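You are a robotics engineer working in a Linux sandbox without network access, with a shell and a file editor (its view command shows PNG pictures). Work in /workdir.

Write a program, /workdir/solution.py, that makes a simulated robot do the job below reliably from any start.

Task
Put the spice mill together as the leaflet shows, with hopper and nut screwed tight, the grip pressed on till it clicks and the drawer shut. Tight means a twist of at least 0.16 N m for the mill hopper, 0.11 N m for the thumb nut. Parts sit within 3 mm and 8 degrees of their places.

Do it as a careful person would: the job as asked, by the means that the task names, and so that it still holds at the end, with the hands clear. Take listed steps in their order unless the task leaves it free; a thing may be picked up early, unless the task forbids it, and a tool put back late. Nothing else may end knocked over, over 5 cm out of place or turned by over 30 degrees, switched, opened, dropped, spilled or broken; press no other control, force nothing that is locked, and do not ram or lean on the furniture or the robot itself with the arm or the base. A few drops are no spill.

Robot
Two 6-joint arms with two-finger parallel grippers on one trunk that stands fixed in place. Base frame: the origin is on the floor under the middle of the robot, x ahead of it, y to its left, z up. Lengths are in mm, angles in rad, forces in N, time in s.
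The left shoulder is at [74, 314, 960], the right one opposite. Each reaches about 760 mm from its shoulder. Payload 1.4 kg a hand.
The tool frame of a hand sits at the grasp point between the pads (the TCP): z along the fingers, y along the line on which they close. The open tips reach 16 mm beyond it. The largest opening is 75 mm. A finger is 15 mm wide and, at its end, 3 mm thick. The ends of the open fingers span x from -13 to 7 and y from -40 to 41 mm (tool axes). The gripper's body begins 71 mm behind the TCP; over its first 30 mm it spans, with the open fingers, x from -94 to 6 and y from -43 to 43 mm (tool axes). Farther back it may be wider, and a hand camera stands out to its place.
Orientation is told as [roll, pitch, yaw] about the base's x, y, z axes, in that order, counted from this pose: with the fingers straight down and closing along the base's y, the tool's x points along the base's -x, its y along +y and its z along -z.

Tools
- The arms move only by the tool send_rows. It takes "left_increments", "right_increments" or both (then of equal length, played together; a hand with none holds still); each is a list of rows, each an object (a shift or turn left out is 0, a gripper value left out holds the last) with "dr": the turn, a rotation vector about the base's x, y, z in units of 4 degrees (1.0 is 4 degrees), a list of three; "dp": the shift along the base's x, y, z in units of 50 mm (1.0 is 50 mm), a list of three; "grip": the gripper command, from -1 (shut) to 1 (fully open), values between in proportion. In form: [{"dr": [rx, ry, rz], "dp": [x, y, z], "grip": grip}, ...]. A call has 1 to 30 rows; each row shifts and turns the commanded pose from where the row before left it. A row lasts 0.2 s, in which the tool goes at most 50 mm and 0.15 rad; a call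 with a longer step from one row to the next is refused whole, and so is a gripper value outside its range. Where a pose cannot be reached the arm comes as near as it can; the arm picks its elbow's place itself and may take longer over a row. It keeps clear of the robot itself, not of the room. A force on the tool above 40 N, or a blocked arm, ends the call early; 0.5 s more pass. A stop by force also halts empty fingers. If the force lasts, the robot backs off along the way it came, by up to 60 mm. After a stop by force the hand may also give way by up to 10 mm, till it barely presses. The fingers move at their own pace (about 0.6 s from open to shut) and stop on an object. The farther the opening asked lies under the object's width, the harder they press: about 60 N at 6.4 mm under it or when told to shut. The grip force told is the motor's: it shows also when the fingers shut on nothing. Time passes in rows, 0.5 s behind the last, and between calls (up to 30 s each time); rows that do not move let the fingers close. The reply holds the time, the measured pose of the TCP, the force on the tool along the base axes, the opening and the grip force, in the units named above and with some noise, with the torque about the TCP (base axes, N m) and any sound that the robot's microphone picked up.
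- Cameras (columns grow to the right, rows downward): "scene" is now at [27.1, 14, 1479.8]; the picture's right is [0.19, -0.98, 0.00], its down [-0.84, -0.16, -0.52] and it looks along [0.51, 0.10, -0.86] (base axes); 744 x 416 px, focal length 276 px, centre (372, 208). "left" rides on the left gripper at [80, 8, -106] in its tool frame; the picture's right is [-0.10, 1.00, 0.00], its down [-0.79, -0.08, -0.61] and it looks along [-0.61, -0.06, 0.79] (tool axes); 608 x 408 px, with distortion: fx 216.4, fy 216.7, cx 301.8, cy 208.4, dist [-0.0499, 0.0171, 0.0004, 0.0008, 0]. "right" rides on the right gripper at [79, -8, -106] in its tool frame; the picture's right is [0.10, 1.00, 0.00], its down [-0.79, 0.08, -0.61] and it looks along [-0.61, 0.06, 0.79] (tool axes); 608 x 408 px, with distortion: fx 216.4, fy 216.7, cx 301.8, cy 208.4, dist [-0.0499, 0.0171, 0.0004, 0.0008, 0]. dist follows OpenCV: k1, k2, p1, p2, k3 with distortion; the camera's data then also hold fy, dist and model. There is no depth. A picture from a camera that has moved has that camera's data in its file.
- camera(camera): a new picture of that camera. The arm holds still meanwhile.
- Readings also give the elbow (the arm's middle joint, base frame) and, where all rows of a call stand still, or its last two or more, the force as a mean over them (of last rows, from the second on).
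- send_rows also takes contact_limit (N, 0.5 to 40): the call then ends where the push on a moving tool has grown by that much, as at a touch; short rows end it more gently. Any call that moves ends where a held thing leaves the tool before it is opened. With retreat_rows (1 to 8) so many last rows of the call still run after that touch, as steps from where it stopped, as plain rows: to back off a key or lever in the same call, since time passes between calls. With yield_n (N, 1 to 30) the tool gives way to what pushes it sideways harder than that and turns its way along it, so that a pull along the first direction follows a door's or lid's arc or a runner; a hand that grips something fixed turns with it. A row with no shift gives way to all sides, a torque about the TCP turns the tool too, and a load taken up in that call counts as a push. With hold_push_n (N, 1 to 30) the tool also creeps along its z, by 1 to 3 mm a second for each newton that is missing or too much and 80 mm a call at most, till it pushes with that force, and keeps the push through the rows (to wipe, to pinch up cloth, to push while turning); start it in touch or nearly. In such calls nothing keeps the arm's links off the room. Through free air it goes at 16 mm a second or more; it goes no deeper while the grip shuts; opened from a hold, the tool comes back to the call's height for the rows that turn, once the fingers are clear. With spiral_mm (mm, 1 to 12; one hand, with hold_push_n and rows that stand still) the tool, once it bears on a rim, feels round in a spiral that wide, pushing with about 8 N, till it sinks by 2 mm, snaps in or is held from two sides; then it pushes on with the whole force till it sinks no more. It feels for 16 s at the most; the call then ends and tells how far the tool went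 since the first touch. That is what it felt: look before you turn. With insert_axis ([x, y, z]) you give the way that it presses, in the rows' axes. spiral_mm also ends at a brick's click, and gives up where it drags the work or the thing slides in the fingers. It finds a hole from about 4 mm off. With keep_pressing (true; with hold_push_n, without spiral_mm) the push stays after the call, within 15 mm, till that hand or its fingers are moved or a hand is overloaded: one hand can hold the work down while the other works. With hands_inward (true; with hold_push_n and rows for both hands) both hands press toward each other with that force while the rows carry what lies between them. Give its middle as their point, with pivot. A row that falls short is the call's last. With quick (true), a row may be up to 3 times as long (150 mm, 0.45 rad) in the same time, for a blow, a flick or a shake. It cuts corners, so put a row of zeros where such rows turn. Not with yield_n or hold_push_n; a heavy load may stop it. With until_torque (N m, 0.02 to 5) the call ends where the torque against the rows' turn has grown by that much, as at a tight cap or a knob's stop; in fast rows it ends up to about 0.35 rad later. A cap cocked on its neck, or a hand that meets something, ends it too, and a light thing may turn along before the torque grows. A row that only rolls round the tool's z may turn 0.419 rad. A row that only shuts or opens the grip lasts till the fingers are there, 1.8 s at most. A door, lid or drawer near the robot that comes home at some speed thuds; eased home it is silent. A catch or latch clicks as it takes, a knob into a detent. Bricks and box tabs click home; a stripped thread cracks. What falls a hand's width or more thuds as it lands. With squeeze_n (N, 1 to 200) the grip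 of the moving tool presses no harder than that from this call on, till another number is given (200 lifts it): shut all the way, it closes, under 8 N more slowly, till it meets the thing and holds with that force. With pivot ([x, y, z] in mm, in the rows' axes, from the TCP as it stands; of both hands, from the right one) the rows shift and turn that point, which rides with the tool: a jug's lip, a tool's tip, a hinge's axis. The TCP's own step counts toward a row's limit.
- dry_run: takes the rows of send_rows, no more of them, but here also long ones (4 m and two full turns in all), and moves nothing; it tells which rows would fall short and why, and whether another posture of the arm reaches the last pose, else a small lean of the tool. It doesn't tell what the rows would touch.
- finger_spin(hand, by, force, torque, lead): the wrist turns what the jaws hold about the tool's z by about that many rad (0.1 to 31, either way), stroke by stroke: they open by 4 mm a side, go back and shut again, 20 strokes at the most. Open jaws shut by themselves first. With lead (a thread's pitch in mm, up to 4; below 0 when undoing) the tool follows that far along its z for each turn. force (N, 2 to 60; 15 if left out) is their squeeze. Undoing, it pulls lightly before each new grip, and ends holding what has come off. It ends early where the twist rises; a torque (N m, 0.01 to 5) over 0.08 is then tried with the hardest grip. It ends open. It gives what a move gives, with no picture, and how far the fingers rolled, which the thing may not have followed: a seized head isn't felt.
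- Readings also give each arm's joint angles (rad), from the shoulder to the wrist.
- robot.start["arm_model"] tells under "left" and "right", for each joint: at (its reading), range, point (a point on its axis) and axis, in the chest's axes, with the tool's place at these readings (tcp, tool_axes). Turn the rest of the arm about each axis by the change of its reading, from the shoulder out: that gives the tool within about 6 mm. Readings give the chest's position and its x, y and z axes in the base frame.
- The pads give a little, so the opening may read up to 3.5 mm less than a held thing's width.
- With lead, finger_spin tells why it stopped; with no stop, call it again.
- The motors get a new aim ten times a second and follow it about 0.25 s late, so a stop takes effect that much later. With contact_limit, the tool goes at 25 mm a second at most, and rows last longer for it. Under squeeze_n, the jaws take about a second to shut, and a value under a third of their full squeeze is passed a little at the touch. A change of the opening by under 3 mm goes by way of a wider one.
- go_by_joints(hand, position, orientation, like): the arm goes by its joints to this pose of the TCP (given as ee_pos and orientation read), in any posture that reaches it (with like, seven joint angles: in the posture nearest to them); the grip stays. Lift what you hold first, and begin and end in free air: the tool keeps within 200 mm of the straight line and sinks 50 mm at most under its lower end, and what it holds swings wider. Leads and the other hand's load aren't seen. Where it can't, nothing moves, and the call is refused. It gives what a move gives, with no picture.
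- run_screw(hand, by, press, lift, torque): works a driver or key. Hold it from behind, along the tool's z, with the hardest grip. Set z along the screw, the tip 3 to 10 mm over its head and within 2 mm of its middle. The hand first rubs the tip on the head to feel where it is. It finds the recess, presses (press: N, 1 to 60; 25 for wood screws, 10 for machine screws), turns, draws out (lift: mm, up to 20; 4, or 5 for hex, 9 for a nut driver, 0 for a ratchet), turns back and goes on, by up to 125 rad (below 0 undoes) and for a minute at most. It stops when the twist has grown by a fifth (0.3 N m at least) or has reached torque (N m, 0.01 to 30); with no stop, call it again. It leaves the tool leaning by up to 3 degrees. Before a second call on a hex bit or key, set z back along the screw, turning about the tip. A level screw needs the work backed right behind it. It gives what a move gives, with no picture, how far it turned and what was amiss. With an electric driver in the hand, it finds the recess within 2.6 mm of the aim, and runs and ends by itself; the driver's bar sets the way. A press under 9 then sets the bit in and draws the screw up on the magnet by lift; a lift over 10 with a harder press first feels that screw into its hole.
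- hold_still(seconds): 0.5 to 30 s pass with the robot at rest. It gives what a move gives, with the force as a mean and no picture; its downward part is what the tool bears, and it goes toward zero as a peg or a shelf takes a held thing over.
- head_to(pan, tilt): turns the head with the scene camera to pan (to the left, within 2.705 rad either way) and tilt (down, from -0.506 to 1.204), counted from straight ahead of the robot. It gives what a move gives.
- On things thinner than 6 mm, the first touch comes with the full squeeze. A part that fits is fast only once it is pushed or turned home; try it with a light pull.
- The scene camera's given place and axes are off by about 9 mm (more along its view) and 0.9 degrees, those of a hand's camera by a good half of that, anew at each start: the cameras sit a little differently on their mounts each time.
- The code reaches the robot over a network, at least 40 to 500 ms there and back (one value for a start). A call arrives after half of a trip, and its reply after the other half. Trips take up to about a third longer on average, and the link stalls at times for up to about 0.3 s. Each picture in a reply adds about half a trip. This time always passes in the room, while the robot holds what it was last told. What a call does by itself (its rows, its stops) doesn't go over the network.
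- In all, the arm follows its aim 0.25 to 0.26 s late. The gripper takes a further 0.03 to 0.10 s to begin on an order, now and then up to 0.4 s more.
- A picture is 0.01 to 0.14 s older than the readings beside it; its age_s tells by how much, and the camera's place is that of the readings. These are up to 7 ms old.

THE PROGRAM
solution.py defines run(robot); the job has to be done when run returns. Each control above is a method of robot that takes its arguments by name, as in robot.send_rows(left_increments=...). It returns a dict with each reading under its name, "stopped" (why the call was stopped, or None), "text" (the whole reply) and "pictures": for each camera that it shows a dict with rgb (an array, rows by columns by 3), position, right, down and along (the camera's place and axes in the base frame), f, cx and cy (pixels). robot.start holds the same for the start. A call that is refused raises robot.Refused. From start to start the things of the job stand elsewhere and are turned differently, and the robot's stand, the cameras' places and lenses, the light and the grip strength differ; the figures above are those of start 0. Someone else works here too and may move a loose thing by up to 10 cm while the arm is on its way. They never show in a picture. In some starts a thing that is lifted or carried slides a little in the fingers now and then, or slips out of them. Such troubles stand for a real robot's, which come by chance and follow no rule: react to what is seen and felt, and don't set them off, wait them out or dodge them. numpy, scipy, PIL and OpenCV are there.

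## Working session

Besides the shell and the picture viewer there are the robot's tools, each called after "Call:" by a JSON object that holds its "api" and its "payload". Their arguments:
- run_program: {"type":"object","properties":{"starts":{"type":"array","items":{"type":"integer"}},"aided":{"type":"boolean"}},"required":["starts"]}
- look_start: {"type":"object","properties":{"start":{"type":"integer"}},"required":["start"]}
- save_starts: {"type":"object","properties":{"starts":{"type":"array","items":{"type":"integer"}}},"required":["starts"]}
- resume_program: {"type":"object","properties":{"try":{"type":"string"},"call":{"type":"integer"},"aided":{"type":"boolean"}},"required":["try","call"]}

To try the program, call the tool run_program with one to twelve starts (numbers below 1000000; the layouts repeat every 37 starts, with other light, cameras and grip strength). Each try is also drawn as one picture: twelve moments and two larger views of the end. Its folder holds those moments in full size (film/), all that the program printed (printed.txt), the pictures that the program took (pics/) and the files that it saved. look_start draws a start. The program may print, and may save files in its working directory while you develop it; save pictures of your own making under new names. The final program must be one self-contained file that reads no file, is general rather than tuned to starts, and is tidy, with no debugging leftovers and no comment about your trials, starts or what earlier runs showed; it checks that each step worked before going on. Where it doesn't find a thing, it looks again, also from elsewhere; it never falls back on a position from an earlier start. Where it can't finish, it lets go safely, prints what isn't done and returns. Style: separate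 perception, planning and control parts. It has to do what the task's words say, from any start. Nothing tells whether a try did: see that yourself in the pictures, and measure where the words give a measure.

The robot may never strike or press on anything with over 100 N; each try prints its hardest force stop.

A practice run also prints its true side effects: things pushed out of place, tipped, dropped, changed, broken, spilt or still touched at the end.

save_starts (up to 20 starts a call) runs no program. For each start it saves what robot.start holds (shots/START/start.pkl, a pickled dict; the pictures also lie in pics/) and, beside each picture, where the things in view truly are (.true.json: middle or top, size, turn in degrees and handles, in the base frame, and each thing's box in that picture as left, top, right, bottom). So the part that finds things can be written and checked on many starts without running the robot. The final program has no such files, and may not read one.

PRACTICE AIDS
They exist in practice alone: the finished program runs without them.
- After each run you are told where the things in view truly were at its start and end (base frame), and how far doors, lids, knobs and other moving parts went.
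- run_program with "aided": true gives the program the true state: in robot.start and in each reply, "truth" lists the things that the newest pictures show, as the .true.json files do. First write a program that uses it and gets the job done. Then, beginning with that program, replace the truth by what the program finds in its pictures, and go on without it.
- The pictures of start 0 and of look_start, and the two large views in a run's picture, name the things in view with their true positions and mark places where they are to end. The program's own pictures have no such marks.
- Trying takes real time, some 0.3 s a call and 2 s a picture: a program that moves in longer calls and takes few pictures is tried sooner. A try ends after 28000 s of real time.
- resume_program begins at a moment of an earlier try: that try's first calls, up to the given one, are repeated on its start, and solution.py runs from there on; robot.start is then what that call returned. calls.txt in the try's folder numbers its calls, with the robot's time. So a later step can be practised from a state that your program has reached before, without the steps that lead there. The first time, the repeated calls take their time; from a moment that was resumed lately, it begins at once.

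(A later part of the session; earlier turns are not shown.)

```bash
cd /workdir && cat src/p1_math.py src/p2_models.py
```

```text
"""Assembles the spice mill in the order of its leaflet.

Lengths are in mm, angles in rad, poses are 4 x 4 matrices.  The file has these parts:
geometry, models, perception, planning, control and the job itself.
"""
import copy
import functools
import itertools
from dataclasses import dataclass

import cv2
import numpy as np
from scipy import ndimage
from scipy.spatial import ConvexHull
from scipy.spatial.distance import cdist
from scipy.spatial.transform import Rotation
import sys; sys.path.insert(0, "/workdir/dev"); import spy; spy.G = globals()  #dev

# ======================================================================================
# Geometry
# ======================================================================================

X, Y, Z = np.eye(3)
norm = np.linalg.norm


def unit(v):
    v = np.asarray(v, float)
    return v / np.maximum(norm(v, axis=-1, keepdims=True), 1e-12)


def rot(vector):
    """Rotation matrix of a rotation vector."""
    return cv2.Rodrigues(np.array(vector, float))[0]


def rotvec(matrix):
    return Rotation.from_matrix(matrix[:3, :3]).as_rotvec()


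def about(axis, angles):
    """Rotation matrices about the x, y or z axis (0, 1 or 2), one for each angle."""
    i, j = (axis + 1) % 3, (axis + 2) % 3
    out = np.zeros(np.shape(angles) + (3, 3))
    out[..., axis, axis] = 1
    out[..., i, i] = out[..., j, j] = np.cos(angles)
    out[..., j, i] = np.sin(angles)
    out[..., i, j] = -out[..., j, i]
    return out


def pose(position=(0, 0, 0), rotation=np.eye(3)):
    out = np.zeros(np.broadcast_shapes(np.shape(position)[:-1], rotation.shape[:-2]) + (4, 4))
    out[..., :3, :3], out[..., :3, 3], out[..., 3, 3] = rotation, position, 1
    return out


def spun(angles):
    return pose(rotation=about(2, angles))


def inv(frame):
    return pose(-frame[:3, :3].T @ frame[:3, 3], frame[:3, :3].T)


def apply(frame, points):
    """Points taken out of a frame, or out of each of a stack of frames."""
    origin = frame[:3, 3] if frame.ndim == 2 else frame[..., None, :3, 3]
    return np.asarray(points, float) @ frame[..., :3, :3].swapaxes(-1, -2) + origin


def shifted(frame, shift):
    return pose(frame[..., :3, 3] + shift, frame[..., :3, :3])


def turned(frame, vector, centre):
    """The frame turned by a rotation vector about a point."""
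    turn = rot(vector)
    return pose(centre + turn @ (frame[:3, 3] - centre), turn @ frame[:3, :3])


def stepped(frame, step, centre):
    """The frame after a step: a shift and a turn about a point, as six numbers."""
    return shifted(turned(frame, step[3:], centre), step[:3])


def step_between(a, b, centre):
    """The step that takes frame a to frame b."""
    motion = b @ inv(a)
    return np.r_[apply(motion, centre) - centre, rotvec(motion)]


def between(a, b, count):
    """Evenly spaced poses that lead from a to b, the last being b."""
    step = step_between(a, b, a[:3, 3])
    return [stepped(a, step * (k + 1) / count, a[:3, 3]) for k in range(count)]


def aligned(frame, goal):
    """The frame moved onto the goal's origin and z axis with the least turn."""
    return pose(goal[:3, 3], rot(swing(frame[:3, 2], goal[:3, 2])) @ frame[:3, :3])


def revolved(frame, angles, centre):
    """The frame turned by each angle about the upright line through a point."""
    return pose(centre) @ spun(angles) @ shifted(frame, -centre)


def swing(a, b):
    """The shortest rotation vector that takes direction a to direction b."""
    axis = np.cross(a, b)
    if norm(axis) < 1e-9 and np.dot(a, b) < 0:
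        return np.pi * unit(np.cross(a, X if abs(a[0]) < 0.9 else Y))
    return unit(axis) * np.arctan2(norm(axis), np.dot(a, b))


def angle_between(a, b):
    return np.arctan2(norm(np.cross(a, b)), np.dot(a, b))


def heading(v):
    return np.arctan2(v[1], v[0])


def level(angle):
    """The horizontal unit vector with that heading."""
    return np.array([np.cos(angle), np.sin(angle), 0.0])


def wrap(angle, period=2 * np.pi):
    return (angle + period / 2) % period - period / 2


class Hull:
    """A convex solid, given by its corners."""

    def __init__(self, corners, material):
        self.corners, self.material = np.array(corners, float), material
        hull = ConvexHull(self.corners)
        self.planes = np.unique(hull.equations.round(6), axis=0)
        self.creases = []
        for i, others in enumerate(hull.neighbors):
            for j in others[others > i]:
                normals = hull.equations[[i, j], :3]
                if normals[0] @ normals[1] < 0.9999:
                    a, b = self.corners[np.intersect1d(hull.simplices[i], hull.simplices[j])]
                    self.creases.append((a, b, unit(normals.sum(0))))

    def placed(self, frame):
        return Hull(apply(frame, self.corners), self.material)

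    def cast(self, eye, rays):
        """Distance and surface normal where each ray meets the solid."""
        slope = rays @ self.planes[:, :3].T
        slope[slope == 0] = 1e-12
        t = -(self.planes[:, :3] @ eye + self.planes[:, 3]) / slope
        entries = np.where(slope < 0, t, -np.inf)
        near, far = entries.max(1), np.where(slope > 0, t, np.inf).min(1)
        return np.where((near < far) & (near > 0), near, np.inf), self.planes[entries.argmax(1), :3]

    def distance(self, points):
        return (points @ self.planes[:, :3].T + self.planes[:, 3]).max(1)

    def edges(self, eye, spacing):
        """Points on the edges, with their tangents and outward directions."""
        return [line_samples(a, b, out, spacing) for a, b, out in self.creases]


class Lathe:
    """A solid of revolution; its profile runs counter-clockwise through (radius, height)."""

    def __init__(self, profile, material, place=None):
        self.profile, self.material = np.array(profile, float), material
        self.place = np.eye(4) if place is None else place
        a, b = self.profile, np.roll(self.profile, -1, 0)
        normals = unit((b - a)[:, ::-1] * [1, -1])
        before = np.roll(normals, 1, 0)
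        self.rings = [(p, unit(n + m), n, m) for p, n, m in zip(a, normals, before) if p[0] > 0]
        real = a[:, 0] + b[:, 0] > 0
        self.a, self.b, self.normals = a[real], b[real], normals[real]
        around = np.array([level(t) for t in np.arange(16) * np.pi / 8])
        self.corners = apply(self.place, np.vstack([r * around + z * Z for r, z in a]))

    def placed(self, frame):
        return Lathe(self.profile, self.material, frame @ self.place)

    def cast(self, eye, rays):
        eye, rays = apply(inv(self.place), eye), rays @ self.place[:3, :3]
        (r0, z0), (r1, z1) = self.a.T, self.b.T
        flat = z0 == z1
        taper = (r1 - r0) / np.where(flat, 1, z1 - z0)
        radius, rise = r0 + taper * (eye[2] - z0), rays[:, 2:]
        across, toward = 1 - rise ** 2, rays[:, :2] @ eye[:2, None]
        qa, qb = across - (taper * rise) ** 2, toward - radius * taper * rise
        with np.errstate(all="ignore"):
            root = np.sqrt(qb ** 2 - qa * (eye[:2] @ eye[:2] - radius ** 2))
            t = np.stack([(-qb - root) / qa, (-qb + root) / qa])
            height = eye[2] + t * rise
            t = np.where((height - z0) * (height - z1) < 0, t, np.inf)
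            t = np.where(t > 0, t, np.inf).min(0)
            plane = (z0[flat] - eye[2]) / rise
            reach = eye[:2] @ eye[:2] + plane * (2 * toward + plane * across)
            on_ring = (reach - r0[flat] ** 2) * (reach - r1[flat] ** 2) < 0
            t[:, flat] = np.where(on_ring & (plane > 0), plane, np.inf)
        near, normal = t.min(1), self.normals[t.argmin(1)]
        radial = unit(eye[:2] + rays[:, :2] * np.minimum(near, 1e6)[:, None])
        return near, np.c_[radial * normal[:, :1], normal[:, 1]] @ self.place[:3, :3].T

    def distance(self, points):
        points = apply(inv(self.place), points)
        flat = np.c_[np.hypot(points[:, 0], points[:, 1]), points[:, 2]][:, None] - self.a
        along = self.b - self.a
        share = np.clip((flat * along).sum(2) / (along ** 2).sum(1), 0, 1)
        gaps = norm(flat - share[..., None] * along, axis=2).min(1)
        with np.errstate(all="ignore"):
            crossing = flat[..., 1] / along[:, 1]
            crossed = (crossing >= 0) & (crossing < 1) & (crossing * along[:, 0] > flat[..., 0])
        return np.where(crossed.sum(1) % 2, -gaps, gaps)

    def edges(self, eye, spacing):
        eye, found = apply(inv(self.place), eye), []
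        for (r, z), out, _, _ in self.rings:
            count = max(10, int(2 * np.pi * r / spacing))
            t = (np.arange(count) + 0.5) * 2 * np.pi / count
            radial = np.c_[np.cos(t), np.sin(t), 0 * t]
            found.append((r * radial + z * Z, np.cross(Z, radial), out[0] * radial + out[1] * Z))
        for a, b, n in zip(self.a, self.b, self.normals):
            cosine = (n @ a - n[1] * eye[2]) / (n[0] * norm(eye[:2]) + 1e-9)
            if n[0] > 0.05 and abs(cosine) < 1:
                for side in (-1, 1):
                    radial = level(heading(eye) + side * np.arccos(cosine))
                    found.append(line_samples(a[0] * radial + a[1] * Z, b[0] * radial + b[1] * Z,
                                              n[0] * radial + n[1] * Z, spacing))
        turn = self.place[:3, :3].T
        return [(apply(self.place, p), t @ turn, n @ turn) for p, t, n in found]


def line_samples(a, b, outward, spacing):
    count = int(norm(b - a) / spacing + 0.5)
    steps = (np.arange(count)[:, None] + 0.5) / max(count, 1)
    return a + steps * (b - a), np.tile(unit(b - a), (count, 1)), np.tile(outward, (count, 1))


def box(xs, ys, zs, material):
    return Hull(list(itertools.product(xs, ys, zs)), material)


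class Shape:
    """A rigid thing made of solids."""

    def __init__(self, *solids):
        self.solids = solids
        self.balls = []
        for solid in solids:
            middle = (solid.corners.min(0) + solid.corners.max(0)) / 2
            self.balls.append((middle, 1.02 * norm(solid.corners - middle, axis=1).max()))
        self.corners = np.vstack([solid.corners for solid in solids])
        self.low, self.high = self.corners.min(0), self.corners.max(0)
        self.middle = (self.low + self.high) / 2
        self.radius = norm(self.corners - self.middle, axis=1).max()
        bulk = np.bincount([solid.material for solid in solids],
                           [np.ptp(solid.corners, axis=0).prod() for solid in solids])
        self.materials, self.colour = np.flatnonzero(bulk), bulk.argmax()

    def distance(self, points, within):
        """How far the points lie outside; exact only where that is less than `within`."""
        out = np.full(len(points), np.inf)
        within = np.broadcast_to(within, out.shape)

        def close_to(corners, among):
            for axis in (2, 1, 0):
                values, margin = points[among, axis], within[among]
                among = among[(values > corners[:, axis].min() - margin)
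                              & (values < corners[:, axis].max() + margin)]
            return among

        around = close_to(self.corners, np.arange(len(points)))
        for solid in self.solids if len(around) else ():
            near = close_to(solid.corners, around)
            out[near] = np.minimum(out[near], solid.distance(points[near]))
        return out

    @functools.cache
    def skin(self, spacing):
        """Points spread over the edges of the solids, about one to a cube of this size."""
        points = np.vstack([edge[0] for solid in self.solids
                            for edge in solid.edges(1e4 * X, spacing / 2)] + [self.corners])
        points = points[np.argsort(-norm(points - self.middle, axis=1))]
        return points[np.unique((points / spacing).round(), axis=0, return_index=True)[1]]


def cast(things, rays):
    """Shoots rays from the origin at (shape, pose) pairs: distance, normal, material, thing."""
    depth, normals = np.full(len(rays), np.inf), np.zeros((len(rays), 3))
    material, owner = np.zeros(len(rays), int), np.full(len(rays), -1)
    for index, (shape, frame) in enumerate(things):
        eye, local = inv(frame)[:3, 3], rays @ frame[:3, :3]
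        for solid, (middle, radius) in zip(shape.solids, shape.balls):
            to_ball = middle - eye
            near = np.flatnonzero(to_ball @ to_ball - (local @ to_ball) ** 2 < radius ** 2)
            if len(near):
                t, normal = solid.cast(eye, local[near])
                hit = t < depth[near]
                near = near[hit]
                depth[near], normals[near] = t[hit], normal[hit] @ frame[:3, :3].T
                material[near], owner[near] = solid.material, index
    return depth, normals, material, owner


# ======================================================================================
# Models of the things and of the robot
# ======================================================================================

TABLE_TOP, BOARD_TOP = 740.0, 752.0
UNKNOWN, CREAM, SLATE, BLACK, REDWOOD, BEECH, BRASS, RED, IRON, STEEL = range(10)

BOARD = Shape(box((-170, 170), (-320, 320), (-0.1, 0), CREAM))
FURNITURE = Shape(box((-170, 170), (-320, 320), (-40, 0), CREAM),
                  box((-900, 900), (-1500, 1500), (-300, -12), SLATE))
BLOCK = Shape(box((-22.2, 22.2), (-22.2, 22.2), (0, 14), BEECH))
BLOCK_ON_BOARD = pose([90, 160, 0])
LEAFLET = Shape(Hull([[x + 0.25 * z, y, z] for x in (200, 400) for y in (-250, 250)
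                      for z in (-12, 280)], UNKNOWN))

# The case stands on its origin, under the mill's axis; the drawer goes in along its y.
CASE = Shape(box((-69.6, 69.6), (-74.6, 64.6), (0.8, 12.1), BLACK),
             box((-52, -29.4), (-52, 52), (12.1, 66.5), REDWOOD),
             box((29.4, 52), (-52, 52), (12.1, 66.5), REDWOOD),
             box((-29.4, 29.4), (-52, 52), (52, 66.5), REDWOOD),
             box((-29.4, 29.4), (39, 52), (12.1, 52), REDWOOD),
             box((-58, 58), (-58, 58), (66.5, 76.2), REDWOOD),
             Lathe([(3.4, 76.2), (24.75, 76.2), (24.75, 88), (21.75, 88), (21.75, 76.5),
                    (3.4, 76.5)], BLACK))
DRAWER = Shape(box((-28.2, -24.2), (0, 88), (0, 38.5), BEECH),
               box((24.2, 28.2), (0, 88), (0, 38.5), BEECH),
               box((-24.2, 24.2), (0, 4), (0, 38.5), BEECH),
               box((-24.2, 24.2), (84, 88), (0, 38.5), BEECH),
               box((-24.2, 24.2), (4, 84), (0, 4), BEECH),
               box((-29, 29), (-8, 0), (0, 44), REDWOOD),
               Lathe([(0, 0), (4, 0), (4, 8), (9, 11), (9, 17), (6, 21), (0, 21)], BRASS,
                     pose([0, -8, 22.6], about(0, np.pi / 2))))
RING = Shape(Lathe([(14.2, 0), (21, 0), (21, 24), (17.4, 24)], IRON))
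SPINDLE = Shape(Lathe([(0, 0), (3, 0), (3, 8), (14, 8), (14, 11.8), (7.1, 27.7), (5.08, 27.7),
                       (5.08, 88.3), (3.7, 88.3), (3.7, 102), (2.9, 102), (2.9, 113), (0, 113)],
                      STEEL))
HOPPER = Shape(Lathe([(25, 0), (29, 0), (29, 50), (26, 50), (26, 31), (18, 25), (18, 11.5),
                      (25, 11.5)], BRASS))
COVER = Shape(Lathe([(5.5, 0), (25, 0), (25, 4), (29, 4), (29, 7.7), (10.65, 10.2), (10.65, 21),
                     (5.5, 21)], BLACK))
COLLAR = Shape(Lathe([(5.45, 0), (14.7, 0), (14.7, 10.8), (5.45, 10.8)], RED))
CRANK_REACH = 70.0
CRANK = Shape(Lathe([(4, 0), (11, 0), (11, 14), (4, 14)], BLACK),
              box((9, 62), (-5.6, 5.6), (0.8, 9.3), BLACK),
              Lathe([(0, 0.3), (10, 0.3), (10, 10.2), (0, 10.2)], BLACK, pose(CRANK_REACH * X)),
              Lathe([(0, 10.2), (3.9, 10.2), (3.9, 27.5), (0, 27.5)], STEEL, pose(CRANK_REACH * X)))
NUT = Shape(Lathe([(3.5, 0), (11.6, 0), (11.6, 13), (8.9, 18), (0, 21), (0, 10), (3.5, 10)], BRASS))
GRIP = Shape(Lathe([(4, 0), (8.9, 0), (8.9, 20), (14, 24), (14, 34), (8.3, 39), (0, 39), (0, 18),
                    (4, 18)], BEECH))


@dataclass(eq=False)
class Hold:
    """A way to pinch a part: the point between the pads, and how far beyond the TCP it lies."""
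    point: tuple
    width: float
    depth: float
    spins: tuple = (0.0,)
    cost: float = 0.0


@dataclass(eq=False)
class Thread:
    """A right-hand thread, the twist (N m) that it is tightened to, and in what steps (rad)."""
    length: float
    lead: float
    twist: float
    step: float

    @property
    def angle(self):
        return 2 * np.pi * self.length / self.lead


@dataclass(eq=False)
class Part:
    """A loose part.  `seat` is its place in the case's frame, and from `entry` above that on it
    is guided.  `rolls` are the turns about its x in which it can also lie."""
    name: str
    shape: Shape
    seat: np.ndarray
    entry: float
    holds: tuple
    rolls: tuple
    is_round: bool = True
    thread: Thread = None


ALONG, ACROSS = (0.0, np.pi), (np.pi / 2, -np.pi / 2)
SIDE, HEAD = np.pi / 2, np.pi
drawer = Part("drawer", DRAWER, pose([0, -52, 12.3]), 80,
              (Hold((0, 10, 26), 56.4, 6, ACROSS), Hold((0, 28, 26), 56.4, 6, ACROSS, 0.3),
               Hold((0, 48, 26), 56.4, 6, ACROSS, 0.4), Hold((0, 72, 26), 56.4, 6, ACROSS, 1.0),
               Hold((0, -2, 38), 12, 11, ALONG, 2.0), Hold((0, 86, 30), 4, 8, ALONG, 2.5)),
              (SIDE, -SIDE, HEAD), False)
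ring = Part("ring burr", RING, pose(76.3 * Z), 12,
            (Hold((0, 0, 20), 42, 11), Hold((0, 0, 12), 42, 10, cost=0.8)), (SIDE, HEAD))
spindle = Part("spindle", SPINDLE, pose(68.3 * Z), 32,
               (Hold((0, 0, 70), 10.2, 4), Hold((0, 0, 50), 10.2, 10, cost=0.8)), (1.68,))
hopper = Part("hopper", HOPPER, pose(77 * Z), 104, (Hold((0, 0, 38), 58, 4),), (SIDE, HEAD),
              thread=Thread(5, 2.5, 0.36, 0.028))
cover = Part("cover", COVER, pose(122.5 * Z), 59,
             (Hold((0, 0, 18), 21.3, 11), Hold((0, 0, 6.5), 58, 11, cost=2.0)), (2.5,))
collar = Part("collar", COLLAR, pose(143.3 * Z), 38, (Hold((0, 0, 8), 29.4, 11),), (SIDE,))
crank = Part("crank", CRANK, pose(156.3 * Z), 25,
             (Hold((24, 0, 8), 11.2, 11, ALONG), Hold((42, 0, 8), 11.2, 11, ALONG, 0.4),
              Hold((0, 0, 9), 22, 11, tuple(np.radians([-140, -40, 40, 140])), 0.6),
              Hold((CRANK_REACH, 0, 20), 7.8, 11, ACROSS, 1.8)),
             (-2.2, 2.2), False)
nut = Part("thumb nut", NUT, pose(170 * Z), 12, (Hold((0, 0, 10), 23.2, 11),), (SIDE, HEAD),
           thread=Thread(6, 1.0, 0.23, 0.07))
grip = Part("grip", GRIP, pose([CRANK_REACH, 0, 164]), 20, (Hold((0, 0, 29), 28, 7),), (1.36, HEAD))
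KNOB = tuple(Hold((0, -22, 22.6), 18, 11, tuple(np.add(ACROSS, skew)), 2 * abs(skew))
             for skew in (0, -0.3, 0.3))
PARTS = (drawer, ring, spindle, hopper, cover, collar, crank, nut, grip)

# A finger's outline at five heights: z, x of its front, x of its back, inner face, thickness.
FINGER = [(16, 5.7, -4.3, 0, 3), (6, 5.7, -13.5, -0.2, 4.55), (-16, 7.9, -32.3, 0.8, 7.4),
          (-44, 6.3, -58.2, 2.7, 21.1), (-60, 6, -94, 2.7, 24)]
# Balls (x, y, z, radius) that cover one finger, from its inner face, and the rest of the hand.
FINGER_BALLS = np.array([
    (-2.5, 1.5, 14, 2), (4, 1.5, 14, 2), (-11, 2, 6, 2.5), (-4, 2, 6, 2.5), (3.5, 2, 6, 2.5),
    (-20, 3, -5, 3), (-8, 3, -5, 3), (4, 3, -5, 3), (-29, 4, -16, 4), (-12, 4, -16, 4),
    (4, 4, -16, 4), (-41, 6, -30, 5), (-20, 7, -30, 6), (0, 8, -30, 7), (-54, 7, -44, 6),
    (-28, 10, -44, 9), (-4, 12, -44, 11), (-86, 6, -60, 10), (-60, 10, -60, 12),
    (-32, 12, -60, 14), (-8, 14, -60, 14)])
HAND_BALLS = np.array(
    [(x, y, -92, 23) for x in (-72, -44, -16) for y in (-22, 22)]
    + [(-44, 0, -125, 42), (-44, 0, -166, 42), (25, 0, -125, 18), (55, 0, -128, 18)]
    + [(x, y, z, 16) for x, z in ((79, -121), (94, -109)) for y in (-15, 15)])


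@functools.cache
def fingers(gap, levels=4, spare=0):
    """Both fingers in the tool frame, optionally grown by a spare margin."""
    solids = []
    for side in (-1, 1):
        outlines = [[(x, side * (gap / 2 + y), z + spare)
                     for x, y in ((front + spare, inner - spare), (back - spare, inner - spare),
                                  (front + spare, thick + spare), (back - spare, 3 + spare))]
                    for z, front, back, inner, thick in FINGER[:levels]]
        solids += [Hull(a + b, BLACK) for a, b in zip(outlines, outlines[1:])]
    return Shape(*solids)


@functools.cache
def hand_shape(gap):
    """All that the hand may hide from its own camera."""
    return Shape(*fingers(gap, 5, 0.7).solids, box((-96, 8), (-55, 55), (-170, -58), BLACK))


def hand_balls(gap):
    finger = FINGER_BALLS + [0, gap / 2, 0, 0]
    return np.vstack([finger, finger * [1, -1, 1, 1], HAND_BALLS])


DOWN = np.diag([-1.0, 1, -1])
SHOULDER, UPPER_ARM, FOREARM, WRIST_LINK = 20.0, 264.0, np.array([245.0, 0, 60]), 74.0
WRIST_TO_TCP = np.array([44, 0, 166.27])
JOINT_LOW = np.array([-2.5, -1.536, 0.5, -1.536, -1.536, -2.059])
JOINT_HIGH = np.array([2.5, 2.059, 3.054, 1.536, 1.536, 2.059])
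JOINT_LEVERS = np.array([450, 450, 350, 240, 170, 100])


def tool(position, yaw=0.0, pitch=0.0, roll=0.0):
    """Tool poses; with pitch the fingers lean from straight down toward the heading yaw."""
    return pose(position, about(2, yaw) @ about(1, -np.asarray(pitch)) @ about(0, roll) @ DOWN)


class Kinematics:
    """One arm as it is read, and the errors by which it truly lies elsewhere."""

    # Spread of the errors: six joint offsets, the shoulder's sag, and a shift of the whole arm.
    SPREAD = np.array([0.012, 0.012, 0.015, 0.04, 0.035, 0.045, 0.007, 8, 8, 8])

    def __init__(self, given_base, given_mount):
        self.given_base, self.given_mount = given_base, given_mount
        self.mount, self.errors = given_mount, np.zeros(len(self.SPREAD))

    @property
    def base(self):
        return self.given_base + self.errors[7:]

    def chain(self, q):
        """Tool poses and the places of elbow and wrist motor, for stacks of joint angles."""
        pan, shoulder, elbow, bend, tilt, roll = np.moveaxis(q, -1, 0)
        plane = about(2, pan)
        at_elbow = self.base + plane @ X * SHOULDER + plane @ about(1, shoulder) @ Z * UPPER_ARM
        at_motor = at_elbow + plane @ about(1, shoulder + elbow - np.pi / 2) @ FOREARM
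        link = plane @ about(1, shoulder + elbow + bend - np.pi)
        rotation = link @ about(0, tilt) @ about(2, roll) @ DOWN
        position = at_motor - link @ Z * WRIST_LINK + rotation @ WRIST_TO_TCP
        return pose(position, rotation), at_elbow, at_motor

    def forward(self, q):
        return self.chain(q)[0]

    def inverse(self, frames):
        """Joint angles for stacks of tool poses; NaN where the arm is too short."""
        rotation = frames[..., :3, :3]
        wrist = frames[..., :3, 3] - rotation @ WRIST_TO_TCP - self.base
        pan = np.arctan2(wrist[..., 1], wrist[..., 0])
        rest = about(2, -pan) @ rotation @ DOWN
        lean = np.arctan2(rest[..., 0, 2], rest[..., 2, 2])
        tilt = -np.arcsin(np.clip(rest[..., 1, 2], -1, 1))
        roll = np.arctan2(rest[..., 1, 0], rest[..., 1, 1])
        out = np.hypot(wrist[..., 0], wrist[..., 1]) + WRIST_LINK * np.sin(lean) - SHOULDER
        up = wrist[..., 2] + WRIST_LINK * np.cos(lean)
        fore = norm(FOREARM)
        with np.errstate(invalid="ignore"):
            fold = np.arccos((out ** 2 + up ** 2 - UPPER_ARM ** 2 - fore ** 2) / (2 * UPPER_ARM * fore))
        shoulder = np.arctan2(out, up) - np.arctan2(fore * np.sin(fold), UPPER_ARM + fore * np.cos(fold))
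        elbow = fold + np.arctan2(FOREARM[2], FOREARM[0])
        return np.stack([pan, shoulder, elbow, lean + np.pi - shoulder - elbow, tilt, roll], -1)

    def deviation(self, q):
        return self.errors[:6] + self.errors[6] * np.sin(q[..., 1:2]) * np.eye(6)[1]

    def true_pose(self, read):
        q = self.inverse(shifted(read, self.errors[7:]))
        return self.forward(q + self.deviation(q))

    def aim_for(self, true):
        """The pose to command so that the tool truly comes to this one."""
        q = self.inverse(true)
        return shifted(self.forward(q - self.deviation(q)), -self.errors[7:])

    def slack(self, q):
        """How far true joint angles are from the nearest limit; negative beyond it."""
        read = q - self.deviation(q)
        slack = np.minimum(np.minimum(read - JOINT_LOW, JOINT_HIGH - read).min(-1), q[..., 2] - 0.45)
        return np.nan_to_num(slack, nan=-1.0)

    def balls(self, q, gap):
        """Centres and radii of the balls that cover hand and forearm."""
        frames, elbow, motor = self.chain(q)
        hand = hand_balls(gap)
        arm = np.stack([elbow + share * (motor - elbow) for share in (0, 0.3, 0.55, 0.8, 1)], -2)
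        return np.concatenate([apply(frames, hand[:, :3]), arm], -2), np.r_[hand[:, 3], [48] * 5]
```

```bash
cd /workdir && cat src/p4_planning.py
```

```text
# ======================================================================================
# Planning
# ======================================================================================

HOVER = 45.0
TURN_STEP = np.pi / 12
TURNS = np.arange(-12, 12) * TURN_STEP
EASY_PITCH = 0.55
REGRASP_COST = 3.0
NO_LOAD = np.zeros((0, 3))
# The robot's own stand: its plate, its mast, and the feet of the two arms.
STAND = Shape(box((-300, 173), (-480, 480), (0, 843), UNKNOWN),
              box((-300, 50), (-60, 60), (843, 1600), UNKNOWN),
              *(box((-20, 130), (y - 65, y + 65), (843, 1010), UNKNOWN) for y in (-300, 300)))
DRAWER_LANE = Shape(box((-60, 60), (-200, -52), (-20, 80), UNKNOWN))
# The drawer goes in with one corner first.  The middle of its rear end against the opening:
# how far in, how far aside and how far up it is, and the drawer's turn.
DRAWER_WAY = np.array([(-14, 4, -1, 0.17), (-1, 4, -1, 0.17), (1, -6, -1, 0.17), (4, -5, -1, 0.08),
                       (6, -4, -1, 0), (12, -2, -1, 0), (24, 0, 0, 0), (36, 0, 0, 0), (50, 0, 0, 0)])


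class World:
    """Where the things are: loose parts as fits, mounted ones as poses in the case's frame.
    `screwed` holds the angle by which each threaded part has been turned on."""

    def __init__(self):
        self.board = self.table = self.case = None
        self.loose, self.mounted, self.screwed = {}, {}, {}
        self.crank_turn = 0.0

    def things(self, *without, case=None):
        """Shapes and poses of all things but these; `case` moves the mill elsewhere."""
        case = self.case if case is None else case
        fixed = [] if self.board is None else [(LEAFLET, self.board),
                                               (BLOCK, self.board @ BLOCK_ON_BOARD)]
        fixed += [] if case is None or CASE in without else [(CASE, case)]
        placed = {part: fit.frame for part, fit in self.loose.items()}
        placed.update({part: case @ seat for part, seat in self.mounted.items()})
        return fixed + [(part.shape, frame) for part, frame in placed.items() if part not in without]

    def mill(self):
        """The case with the parts that are fast in it as one shape, and what it is made of."""
        parts = [part for part in (drawer, ring, hopper, cover, collar)
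                 if part in self.mounted and norm(self.mounted[part][:3, 3] - part.seat[:3, 3]) < 1]
        return Shape(*CASE.solids, *(solid.placed(self.mounted[part]) for part in parts
                                     for solid in part.shape.solids)), [CASE] + parts

    def seat(self, part):
        return spun(self.crank_turn) @ part.seat if part in (crank, grip) else part.seat

    def in_lane(self, shape, frames):
        points = apply(inv(self.case) @ frames, shape.skin(15))
        return (DRAWER_LANE.distance(points.reshape(-1, 3), 1) < 0).reshape(points.shape[:-1]).any(-1)


class Space:
    """The room that an arm has among the things and the balls that cover the other arm."""
    MARGIN = 22.0

    def __init__(self, kin, board, things, other_arm):
        self.kin, self.board, self.things, self.other_arm = kin, board, things, other_arm

    def clearances(self, q, gap, load=NO_LOAD):
        """For a stack of postures: how far arm and load are from the table, and from all else.
        Balls far from the fingertips count as larger, as their place is less sure."""
        centres, radii = self.kin.balls(q, gap)
        tips = self.kin.forward(q)
        radii = radii + 0.035 * np.clip(norm(centres[0] - tips[0, :3, 3], axis=1) - 40, 0, 200)
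        centres = np.concatenate([apply(tips, load), centres], 1)
        radii = np.r_[np.zeros(len(load)), radii]
        points, sizes = centres.reshape(-1, 3), np.tile(radii, len(q))

        def from_thing(shape, frame):
            gaps = shape.distance(apply(inv(frame), points), sizes + self.MARGIN) - sizes
            return gaps.reshape(len(q), -1)

        free = from_thing(STAND, np.eye(4))[:, :-5].min(1)
        for thing in self.things:
            free = np.minimum(free, from_thing(*thing).min(1))
        others, other_radii = self.other_arm
        near = norm(tips[:, None, :3, 3] - others, axis=2).min(1) < 380
        if near.any():
            gaps = cdist(centres[near].reshape(-1, 3), others) - other_radii - 8
            free[near] = np.minimum(free[near], (gaps.min(1).reshape(-1, len(radii)) - radii).min(1))
        floor = np.full(len(q), np.inf) if self.board is None else from_thing(FURNITURE, self.board).min(1)
        return floor, np.minimum(free, self.MARGIN)

    def costs(self, frames, gap):
        """How awkward each tool pose is; infinite where it can't be taken."""
        q = self.kin.inverse(frames.reshape(-1, 4, 4))
        slack, costs = self.kin.slack(q), np.full(len(q), np.inf)
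        reached = np.flatnonzero(slack > 0.04)
        for batch in np.array_split(reached, len(reached) // 400 + 1) if len(reached) else ():
            floor, free = self.clearances(q[batch], gap)
            awkward = 3 * np.exp(-abs(free) / 3) + 2 * np.exp(-slack[batch] / 0.1) + 0.1 * q[batch, 5] ** 2
            costs[batch] = np.where((floor > -0.5) & (free > 1), awkward, np.inf)
        return costs.reshape(frames.shape[:-2])

    def route(self, start, goal, gap, load=NO_LOAD):
        """Postures that lead to the goal by straight moves of the joints, or None."""
        ends = np.array([start, goal])
        at_ends = np.minimum(*self.clearances(ends, gap, load)) - 1.5
        shares = np.linspace(0, 1, 31)[1:, None]

        def legs(a, b):
            """Length of each leg and how much too close it comes to anything."""
            q = (a[:, None] + shares * (b - a)[:, None]).reshape(-1, 6)
            free, away = np.minimum(*self.clearances(q, gap, load)), norm(q[:, None] - ends, axis=2)
            wanted, least = (np.minimum((at_ends + growth * away).min(1), most)
                             for growth, most in ((40, self.MARGIN - 1), (5, 9)))
            lack = np.where(free < least, np.inf, np.maximum(wanted - free, 0))
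            return norm((a - b) * JOINT_LEVERS, axis=-1) + 50 * lack.reshape(-1, len(shares)).max(1)

        direct = norm((start - goal) * JOINT_LEVERS)
        routes = [(legs(ends[:1], ends[1:])[0], [goal])]
        if routes[0][0] > direct + 50:
            stops = self.stops_between(ends, gap, load)
            there, onward = legs(ends[:1], stops), legs(stops, ends[1:])
            routes.append(((there + onward).min() + 50, [stops[(there + onward).argmin()], goal]))
            if min(cost for cost, _ in routes) > direct + 300:
                firsts, lasts = (np.argsort(costs + 2 * (1050 - self.kin.forward(stops)[:, 2, 3]).clip(0))[:12]
                                 for costs in (there, onward))
                a, b = np.array(list(itertools.product(firsts, lasts))).T
                costs = there[a] + legs(stops[a], stops[b]) + onward[b] + 100
                routes.append((costs.min(), [stops[a[costs.argmin()]], stops[b[costs.argmin()]], goal]))
        cost, postures = min(routes, key=lambda route: route[0])
        return postures if np.isfinite(cost) else None

    def stops_between(self, ends, gap, load):
        """Postures in free air to go by: above both ends, and strewn along the way."""
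        above = shifted(self.kin.forward(ends), np.array([25, 50, 80, 120, 170])[:, None, None] * Z)
        chance = np.random.default_rng(0)
        strewn = ends[0] + chance.uniform(-0.2, 1.2, (600, 1)).clip(0, 1) * (ends[1] - ends[0])
        strewn += chance.random((600, 1)) * chance.normal((0, -0.4, 0, 0, 0, 0), (0.2, 0.4, 0.4, 0.4, 0.3, 0.3),
                                                          (600, 6))
        above, strewn = (q[self.kin.slack(q) > 0.04] for q in (self.kin.inverse(above).reshape(-1, 6), strewn))
        return np.vstack([above, strewn[np.minimum(*self.clearances(strewn, gap, load)) > 15][:90]])

    def free_turn(self, frame, centre, gap):
        """The lowest and highest angle by which the tool can revolve about an upright line."""
        angles = np.radians(np.arange(4, 200, 4))
        return [sign * np.r_[0, angles][np.argmin(np.r_[np.isfinite(
            self.costs(revolved(frame, sign * angles, centre), gap)), False])] for sign in (-1, 1)]


def viewpoints(space, point, ranges):
    """Tool poses from which the hand's camera sees a point, with range, bearing and elevation."""
    options = np.array(list(itertools.product(ranges, np.arange(-1.2, 1.3, 0.3), (0.6, 0.85, 1.1),
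                                              (-0.3, 0, 0.3), (-0.2, 0, 0.2))))
    reach, bearing, elevation, aside, roll = options.T
    yaw = bearing + heading(point - space.kin.base)
    eyes = point + reach[:, None] * np.c_[-np.cos(yaw) * np.cos(elevation),
                                          -np.sin(yaw) * np.cos(elevation), np.sin(elevation)]
    frames = tool(eyes, yaw + aside, np.pi / 2 - elevation - 0.25, roll) @ pose(-space.kin.mount[:3, 3])
    easy = space.costs(frames, 75) < 0.9
    return frames[easy], options[easy]


def lookout(space, point, reach, bearing):
    """The viewpoint nearest to this range and bearing, and how far off that it is."""
    frames, options = viewpoints(space, point, (reach, reach + 50, reach + 100))
    offness = norm((options - [reach, bearing, 1.0, 0, 0]) / [150, 1, 0.5, 0.6, 0.4], axis=1)
    for index in np.argsort(offness):
        eye = apply(frames[index], space.kin.mount[:3, 3])
        line = eye + np.linspace(0, 0.75, 30)[:, None] * (point - eye)
        if all(shape.distance(apply(inv(frame), line), 20).min() > 15
               for shape, frame in space.things if shape in (CASE, LEAFLET)):
            return offness[index], frames[index]
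    return np.inf, None


def calibration_views(space, point, count):
    """Viewpoints that together tell most about the errors of the arm's joints."""
    frames, options = viewpoints(space, point, (230, 290, 350))
    q, slopes = space.kin.inverse(frames), []
    for nudge in np.diag(Kinematics.SPREAD[:7]):
        offsets = nudge[:6] + nudge[6] * np.sin(q[:, 1:2]) * np.eye(6)[1]
        motion = space.kin.forward(q + offsets) @ np.linalg.inv(frames)
        slopes.append(np.c_[apply(motion, point[None])[:, 0] - point,
                            Rotation.from_matrix(motion[:, :3, :3]).as_rotvec() / 0.005])
    slopes += [np.tile(row, (len(q), 1)) for row in np.diag([10, 10, 0, 0, 0, 4])[[0, 1, 5]]]
    slopes = np.stack(slopes, -1)
    gains = slopes.swapaxes(1, 2) @ slopes
    chosen = [norm((options - [290, 0, 0.85, 0, 0]) / [200, 1, 1, 1, 1], axis=1).argmin()]
    while len(chosen) < count:
        chosen.append(np.linalg.slogdet(np.eye(10) + gains[chosen].sum(0) + gains)[1].argmax())
    return frames[chosen[:1] + sorted(chosen[1:], key=lambda index: q[index, 5])]


@dataclass(eq=False)
class Grasp:
    """The tool's pose in a part's frame, and how far the fingers open for it."""
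    hold: Hold
    pitch: float
    gap: float
    frame: np.ndarray


@dataclass
class Move:
    """One arm takes a part from one pose to another; `mounts` if that is its way into the mill."""
    part: Part
    arm: str
    grasp: Grasp
    start: np.ndarray
    end: np.ndarray
    mounts: bool
    cost: float


def grasps_of(part, spare, holds=None):
    found = []
    for hold in holds or part.holds:
        gap = min(75.0, hold.width + 2 * spare)
        balls = hand_balls(gap)
        for spin, pitch in itertools.product(hold.spins, TURNS):
            frame = tool(hold.point, spin, pitch) @ pose(-hold.depth * Z)
            if (part.shape.distance(apply(frame, balls[:, :3]), 60) > balls[:, 3]).all():
                found.append(Grasp(hold, pitch, gap, frame))
    return found


def variants(part, frames):
    """All poses that are the same for this part, along a new last axis of the stack."""
    return frames[..., None, :, :] @ spun(TURNS if part.is_round else np.zeros(1))


def pick_costs(space, grasps, frames, lifts, slant):
    """For each grasp and each pose of a lying part: how awkward it is to take or leave it so."""
    costs = np.full((len(grasps),) + frames.shape[:-2], np.inf)
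    for row, grasp in zip(costs, grasps):
        tools = frames @ grasp.frame
        pitch = np.arctan2(-tools[..., 2, 0], -tools[..., 2, 2])
        usable = (pitch > -0.75) & (pitch < 1.1) & (abs(tools[..., 2, 1]) < slant)
        for lift in lifts:
            cost = space.costs(shifted(tools[usable], lift * Z), grasp.gap)
            row[usable] = cost if lift == lifts[0] else np.maximum(row[usable], cost)
            usable &= np.isfinite(row)
        row += 0.7 * abs(pitch - EASY_PITCH) + 1.5 * abs(tools[..., 2, 1]) + grasp.hold.cost
    return costs


def run_lengths(free):
    """For each entry on a circle of turns: how many free ones lie in a row with it."""
    rolled = [[np.roll(free, way * k, -1) for k in range(free.shape[-1])] for way in (-1, 1)]
    return np.maximum(np.cumprod(rolled, 1).sum((0, 1)) - 1, 0)


def drawer_way(case, side):
    depth, aside, up, turn = DRAWER_WAY.T
    rear = pose(np.c_[-side * aside, depth - 52, drawer.seat[2, 3] + up], about(2, side * turn))
    return case @ rear @ pose(-DRAWER.high[1] * Y)


def drawer_side(case, kin):
    """The drawer is first turned toward the line from the shoulder."""
    return np.sign(wrap(heading(case[:3, 3] - kin.base) - heading(case[:3, 1]), np.pi) + 1e-6)


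def mount_costs(space, world, part, grasps):
    """For each grasp: how awkward it is to mount the part with it, and the part's pose for that."""
    if part is drawer:
        way = drawer_way(world.case, drawer_side(world.case, space.kin))
        ends, ways = way[:1], np.array([[shifted(way[0], HOVER * Z), way[0], way[4], way[6]]])
    else:
        seat = world.case @ world.seat(part)
        ends = seat @ spun(TURNS)
        ways = shifted(ends[:, None], np.array([0, part.entry / 2, part.entry + 30])[:, None] * Z)
    costs = np.array([space.costs(ways @ grasp.frame, grasp.gap).max(1) if abs(grasp.pitch) < 1.4
                      else np.full(len(ways), np.inf) for grasp in grasps])
    if part.thread or part is crank:
        room = run_lengths(np.isfinite(costs))
        costs += np.where(room > 3, 16 / np.maximum(room, 1), np.inf)
    if part is crank:
        costs[:, TURNS != 0] = np.inf
    if part is drawer:
        costs += [[0.8 * np.isinf(space.costs(way[7:] @ grasp.frame, grasp.gap)).sum()] for grasp in grasps]
    costs += np.array([[1.2 * abs(grasp.pitch - EASY_PITCH) + grasp.hold.cost * (1 + grasp.hold.cost)]
                       for grasp in grasps])
    return costs.min(1), ends[costs.argmin(1)]


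def rest_poses(world, part, rolls, avoid=()):
    """Poses on free spots of the board in which a part can be put down."""
    spots = apply(world.board, np.mgrid[-135:140:45, -280:290:40, 0:1].reshape(3, -1).T)
    rotations = np.concatenate([about(2, np.zeros(1) if part.is_round and roll == 0 else TURNS)
                                @ about(0, roll) for roll in rolls])
    shape = part.shape
    offsets = -(rotations @ shape.middle) * [1, 1, 0]
    offsets[:, 2] = -(rotations[:, 2] @ shape.corners.T).min(1)
    frames = pose(spots[:, None] + offsets, rotations).reshape(-1, 4, 4)
    points = apply(frames, shape.skin(15))
    free = (abs(apply(inv(world.board), points)[..., :2]) < BOARD.high[:2] - 12).all((1, 2))
    for other, frame in world.things(part) + list(avoid):
        gaps = other.distance(apply(inv(frame), points[free].reshape(-1, 3)), 30)
        free[free] = gaps.reshape(-1, points.shape[1]).min(1) > 24
    if part is not drawer and drawer not in world.mounted:
        free &= ~world.in_lane(shape, frames)
    frames = frames[free]
    return frames[np.random.default_rng(0).permutation(len(frames))[:500]]


def canonical(part, frame):
    """A round part's pose, spun so that its x is level."""
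    return frame @ spun(np.arctan2(-frame[2, 0], frame[2, 1])) if part.is_round else frame


def plan_move(spaces, world, part, lift, mount_spaces=None, avoid=(), spare=9.0):
    """The first move on the easiest way to mount a part, putting it down in between if need be.
    Without `mount_spaces` the part is only to be set aside, clear of `avoid`."""
    grasps = grasps_of(part, spare)
    starts = variants(part, canonical(part, world.loose[part].frame))
    picks = {arm: pick_costs(space, grasps, starts, (0, 15, lift), 0.75) for arm, space in spaces.items()}
    goals = {arm: mount_costs(space, world, part, grasps) for arm, space in (mount_spaces or {}).items()}

    def best(onward, mounts):
        moves = []
        for arm, (costs, ends) in onward.items():
            totals = picks[arm].min(1) + costs
            index = totals.argmin()
            moves.append(Move(part, arm, grasps[index], starts[picks[arm][index].argmin()],
                              ends[index], mounts, totals[index]))
        return moves

    moves = best(goals, True)
    if min((move.cost for move in moves), default=np.inf) > REGRASP_COST + 2.5:
        rolls = [] if part is spindle else [0]
        tilt = angle_between(starts[0, :3, 2], Z)
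        rolls += [part.rolls[0]] * int(tilt > 1) + [SIDE + 0.2] * int(tilt > 2.2)
        rests = variants(part, rest_poses(world, part, rolls, avoid)) if rolls else []
        if len(rests):
            moves += best(via_rests(spaces, grasps, rests, goals, starts[0]), False)
    move = min(moves, key=lambda move: move.cost, default=None)
    return move if move and np.isfinite(move.cost) else None


def via_rests(spaces, grasps, rests, goals, start):
    """For each arm and grasp: the cost of going on by way of a rest, and the part's pose there."""
    tables = {arm: pick_costs(space, grasps, rests, (0, HOVER), 0.1) for arm, space in spaces.items()}
    least = {arm: table.min(2) for arm, table in tables.items()}
    toll = REGRASP_COST + norm(rests[:, 0, :3, 3] - start[:3, 3], axis=1) / 600
    to_go = {arm: goals[arm][0] if arm in goals else np.full(len(grasps), np.inf) for arm in spaces}
    onward = toll if goals else toll + np.abs(rests[:, 0, 2, 2] - 1)
    for _ in range(3 if goals else 0):
        onward = toll + np.min([(least[arm] + to_go[arm][:, None]).min(0) for arm in spaces], axis=0)
        to_go = {arm: np.minimum(to_go[arm], (least[arm] + onward).min(1)) for arm in spaces}
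    found = {}
    for arm, table in tables.items():
        totals = (table + onward[:, None]).reshape(len(grasps), -1)
        found[arm] = totals.min(1), rests.reshape(-1, 4, 4)[totals.argmin(1)]
    return found


def plan_shutting(spaces, case, out):
    """The arm and the pinch of the knob that best push the drawer in from this far out, and how
    far out that leaves it."""
    outs = np.linspace(out, 0, 9)
    frames = case @ shifted(drawer.seat, -outs[:, None] * Y)
    frames = np.concatenate([shifted(frames[:1], HOVER * Z), frames])
    best = (np.inf, None, None, None)
    for (arm, space), grasp in itertools.product(spaces.items(), grasps_of(drawer, 8, KNOB)):
        costs = np.maximum.accumulate(space.costs(frames @ grasp.frame, grasp.gap))[3:]
        costs += 0.7 * abs(grasp.pitch - EASY_PITCH) + grasp.hold.cost + 4 * (outs[2:] > 0) + outs[2:] / 10
        best = min(best, (costs.min(), arm, grasp, outs[2:][costs.argmin()]), key=lambda option: option[0])
    return best[1:]


def plan_steadying(spaces, crank_frame, turner=None):
    """Which arm turns the nut, and the tool pose with which the other one straddles the end of
    the crank meanwhile.  Also gives the number of turn steps that this leaves to the first."""
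    best = (0, None, None, None)
    seat = crank_frame @ inv(crank.seat) @ nut.seat @ spun(TURNS)
    turning = np.array([seat @ grasp.frame for grasp in grasps_of(nut, 6) if 0.5 < grasp.pitch < 1.1])
    for (name, space), (helper, helper_space) in itertools.permutations(spaces.items()):
        for turn, pitch in itertools.product(TURNS[9:16], (0.6, 0.9, 1.2)) if helper != turner else ():
            frame = crank_frame @ tool([CRANK_REACH, 0, 5], np.pi + turn, pitch) @ pose(-6 * Z)
            cost = helper_space.costs(np.array([frame, frame @ pose(-HOVER * Z)]), 36).max()
            if np.isfinite(cost):
                balls = helper_space.kin.balls(helper_space.kin.inverse(frame), 24)
                beside = Space(space.kin, space.board, space.things, balls)
                room = run_lengths(np.isfinite(beside.costs(turning, 36))).max()
                best = max(best, (room - cost - abs(turn), name, frame, beside), key=lambda option: option[0])
    return best


def plan_crank_turn(spaces, world):
    """The crank's direction: as on the leaflet, or the nearest in which the arms can work."""
    ratings = {}
    for turn in sorted(TURNS[::2], key=abs):
        trial = copy.copy(world)
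        trial.crank_turn = turn
        frame = world.case @ trial.seat(crank)
        mount = min(mount_costs(space, trial, crank, grasps_of(crank, 9))[0].min() for space in spaces.values())
        beside = {arm: Space(space.kin, space.board, space.things + [(CRANK, frame)], space.other_arm)
                  for arm, space in spaces.items()}
        ratings[turn] = min(plan_steadying(beside, frame)[0] - 7, 4 - mount) if mount < np.inf else -np.inf
        if ratings[turn] > 0:
            break
    return max(ratings, key=ratings.get)
```

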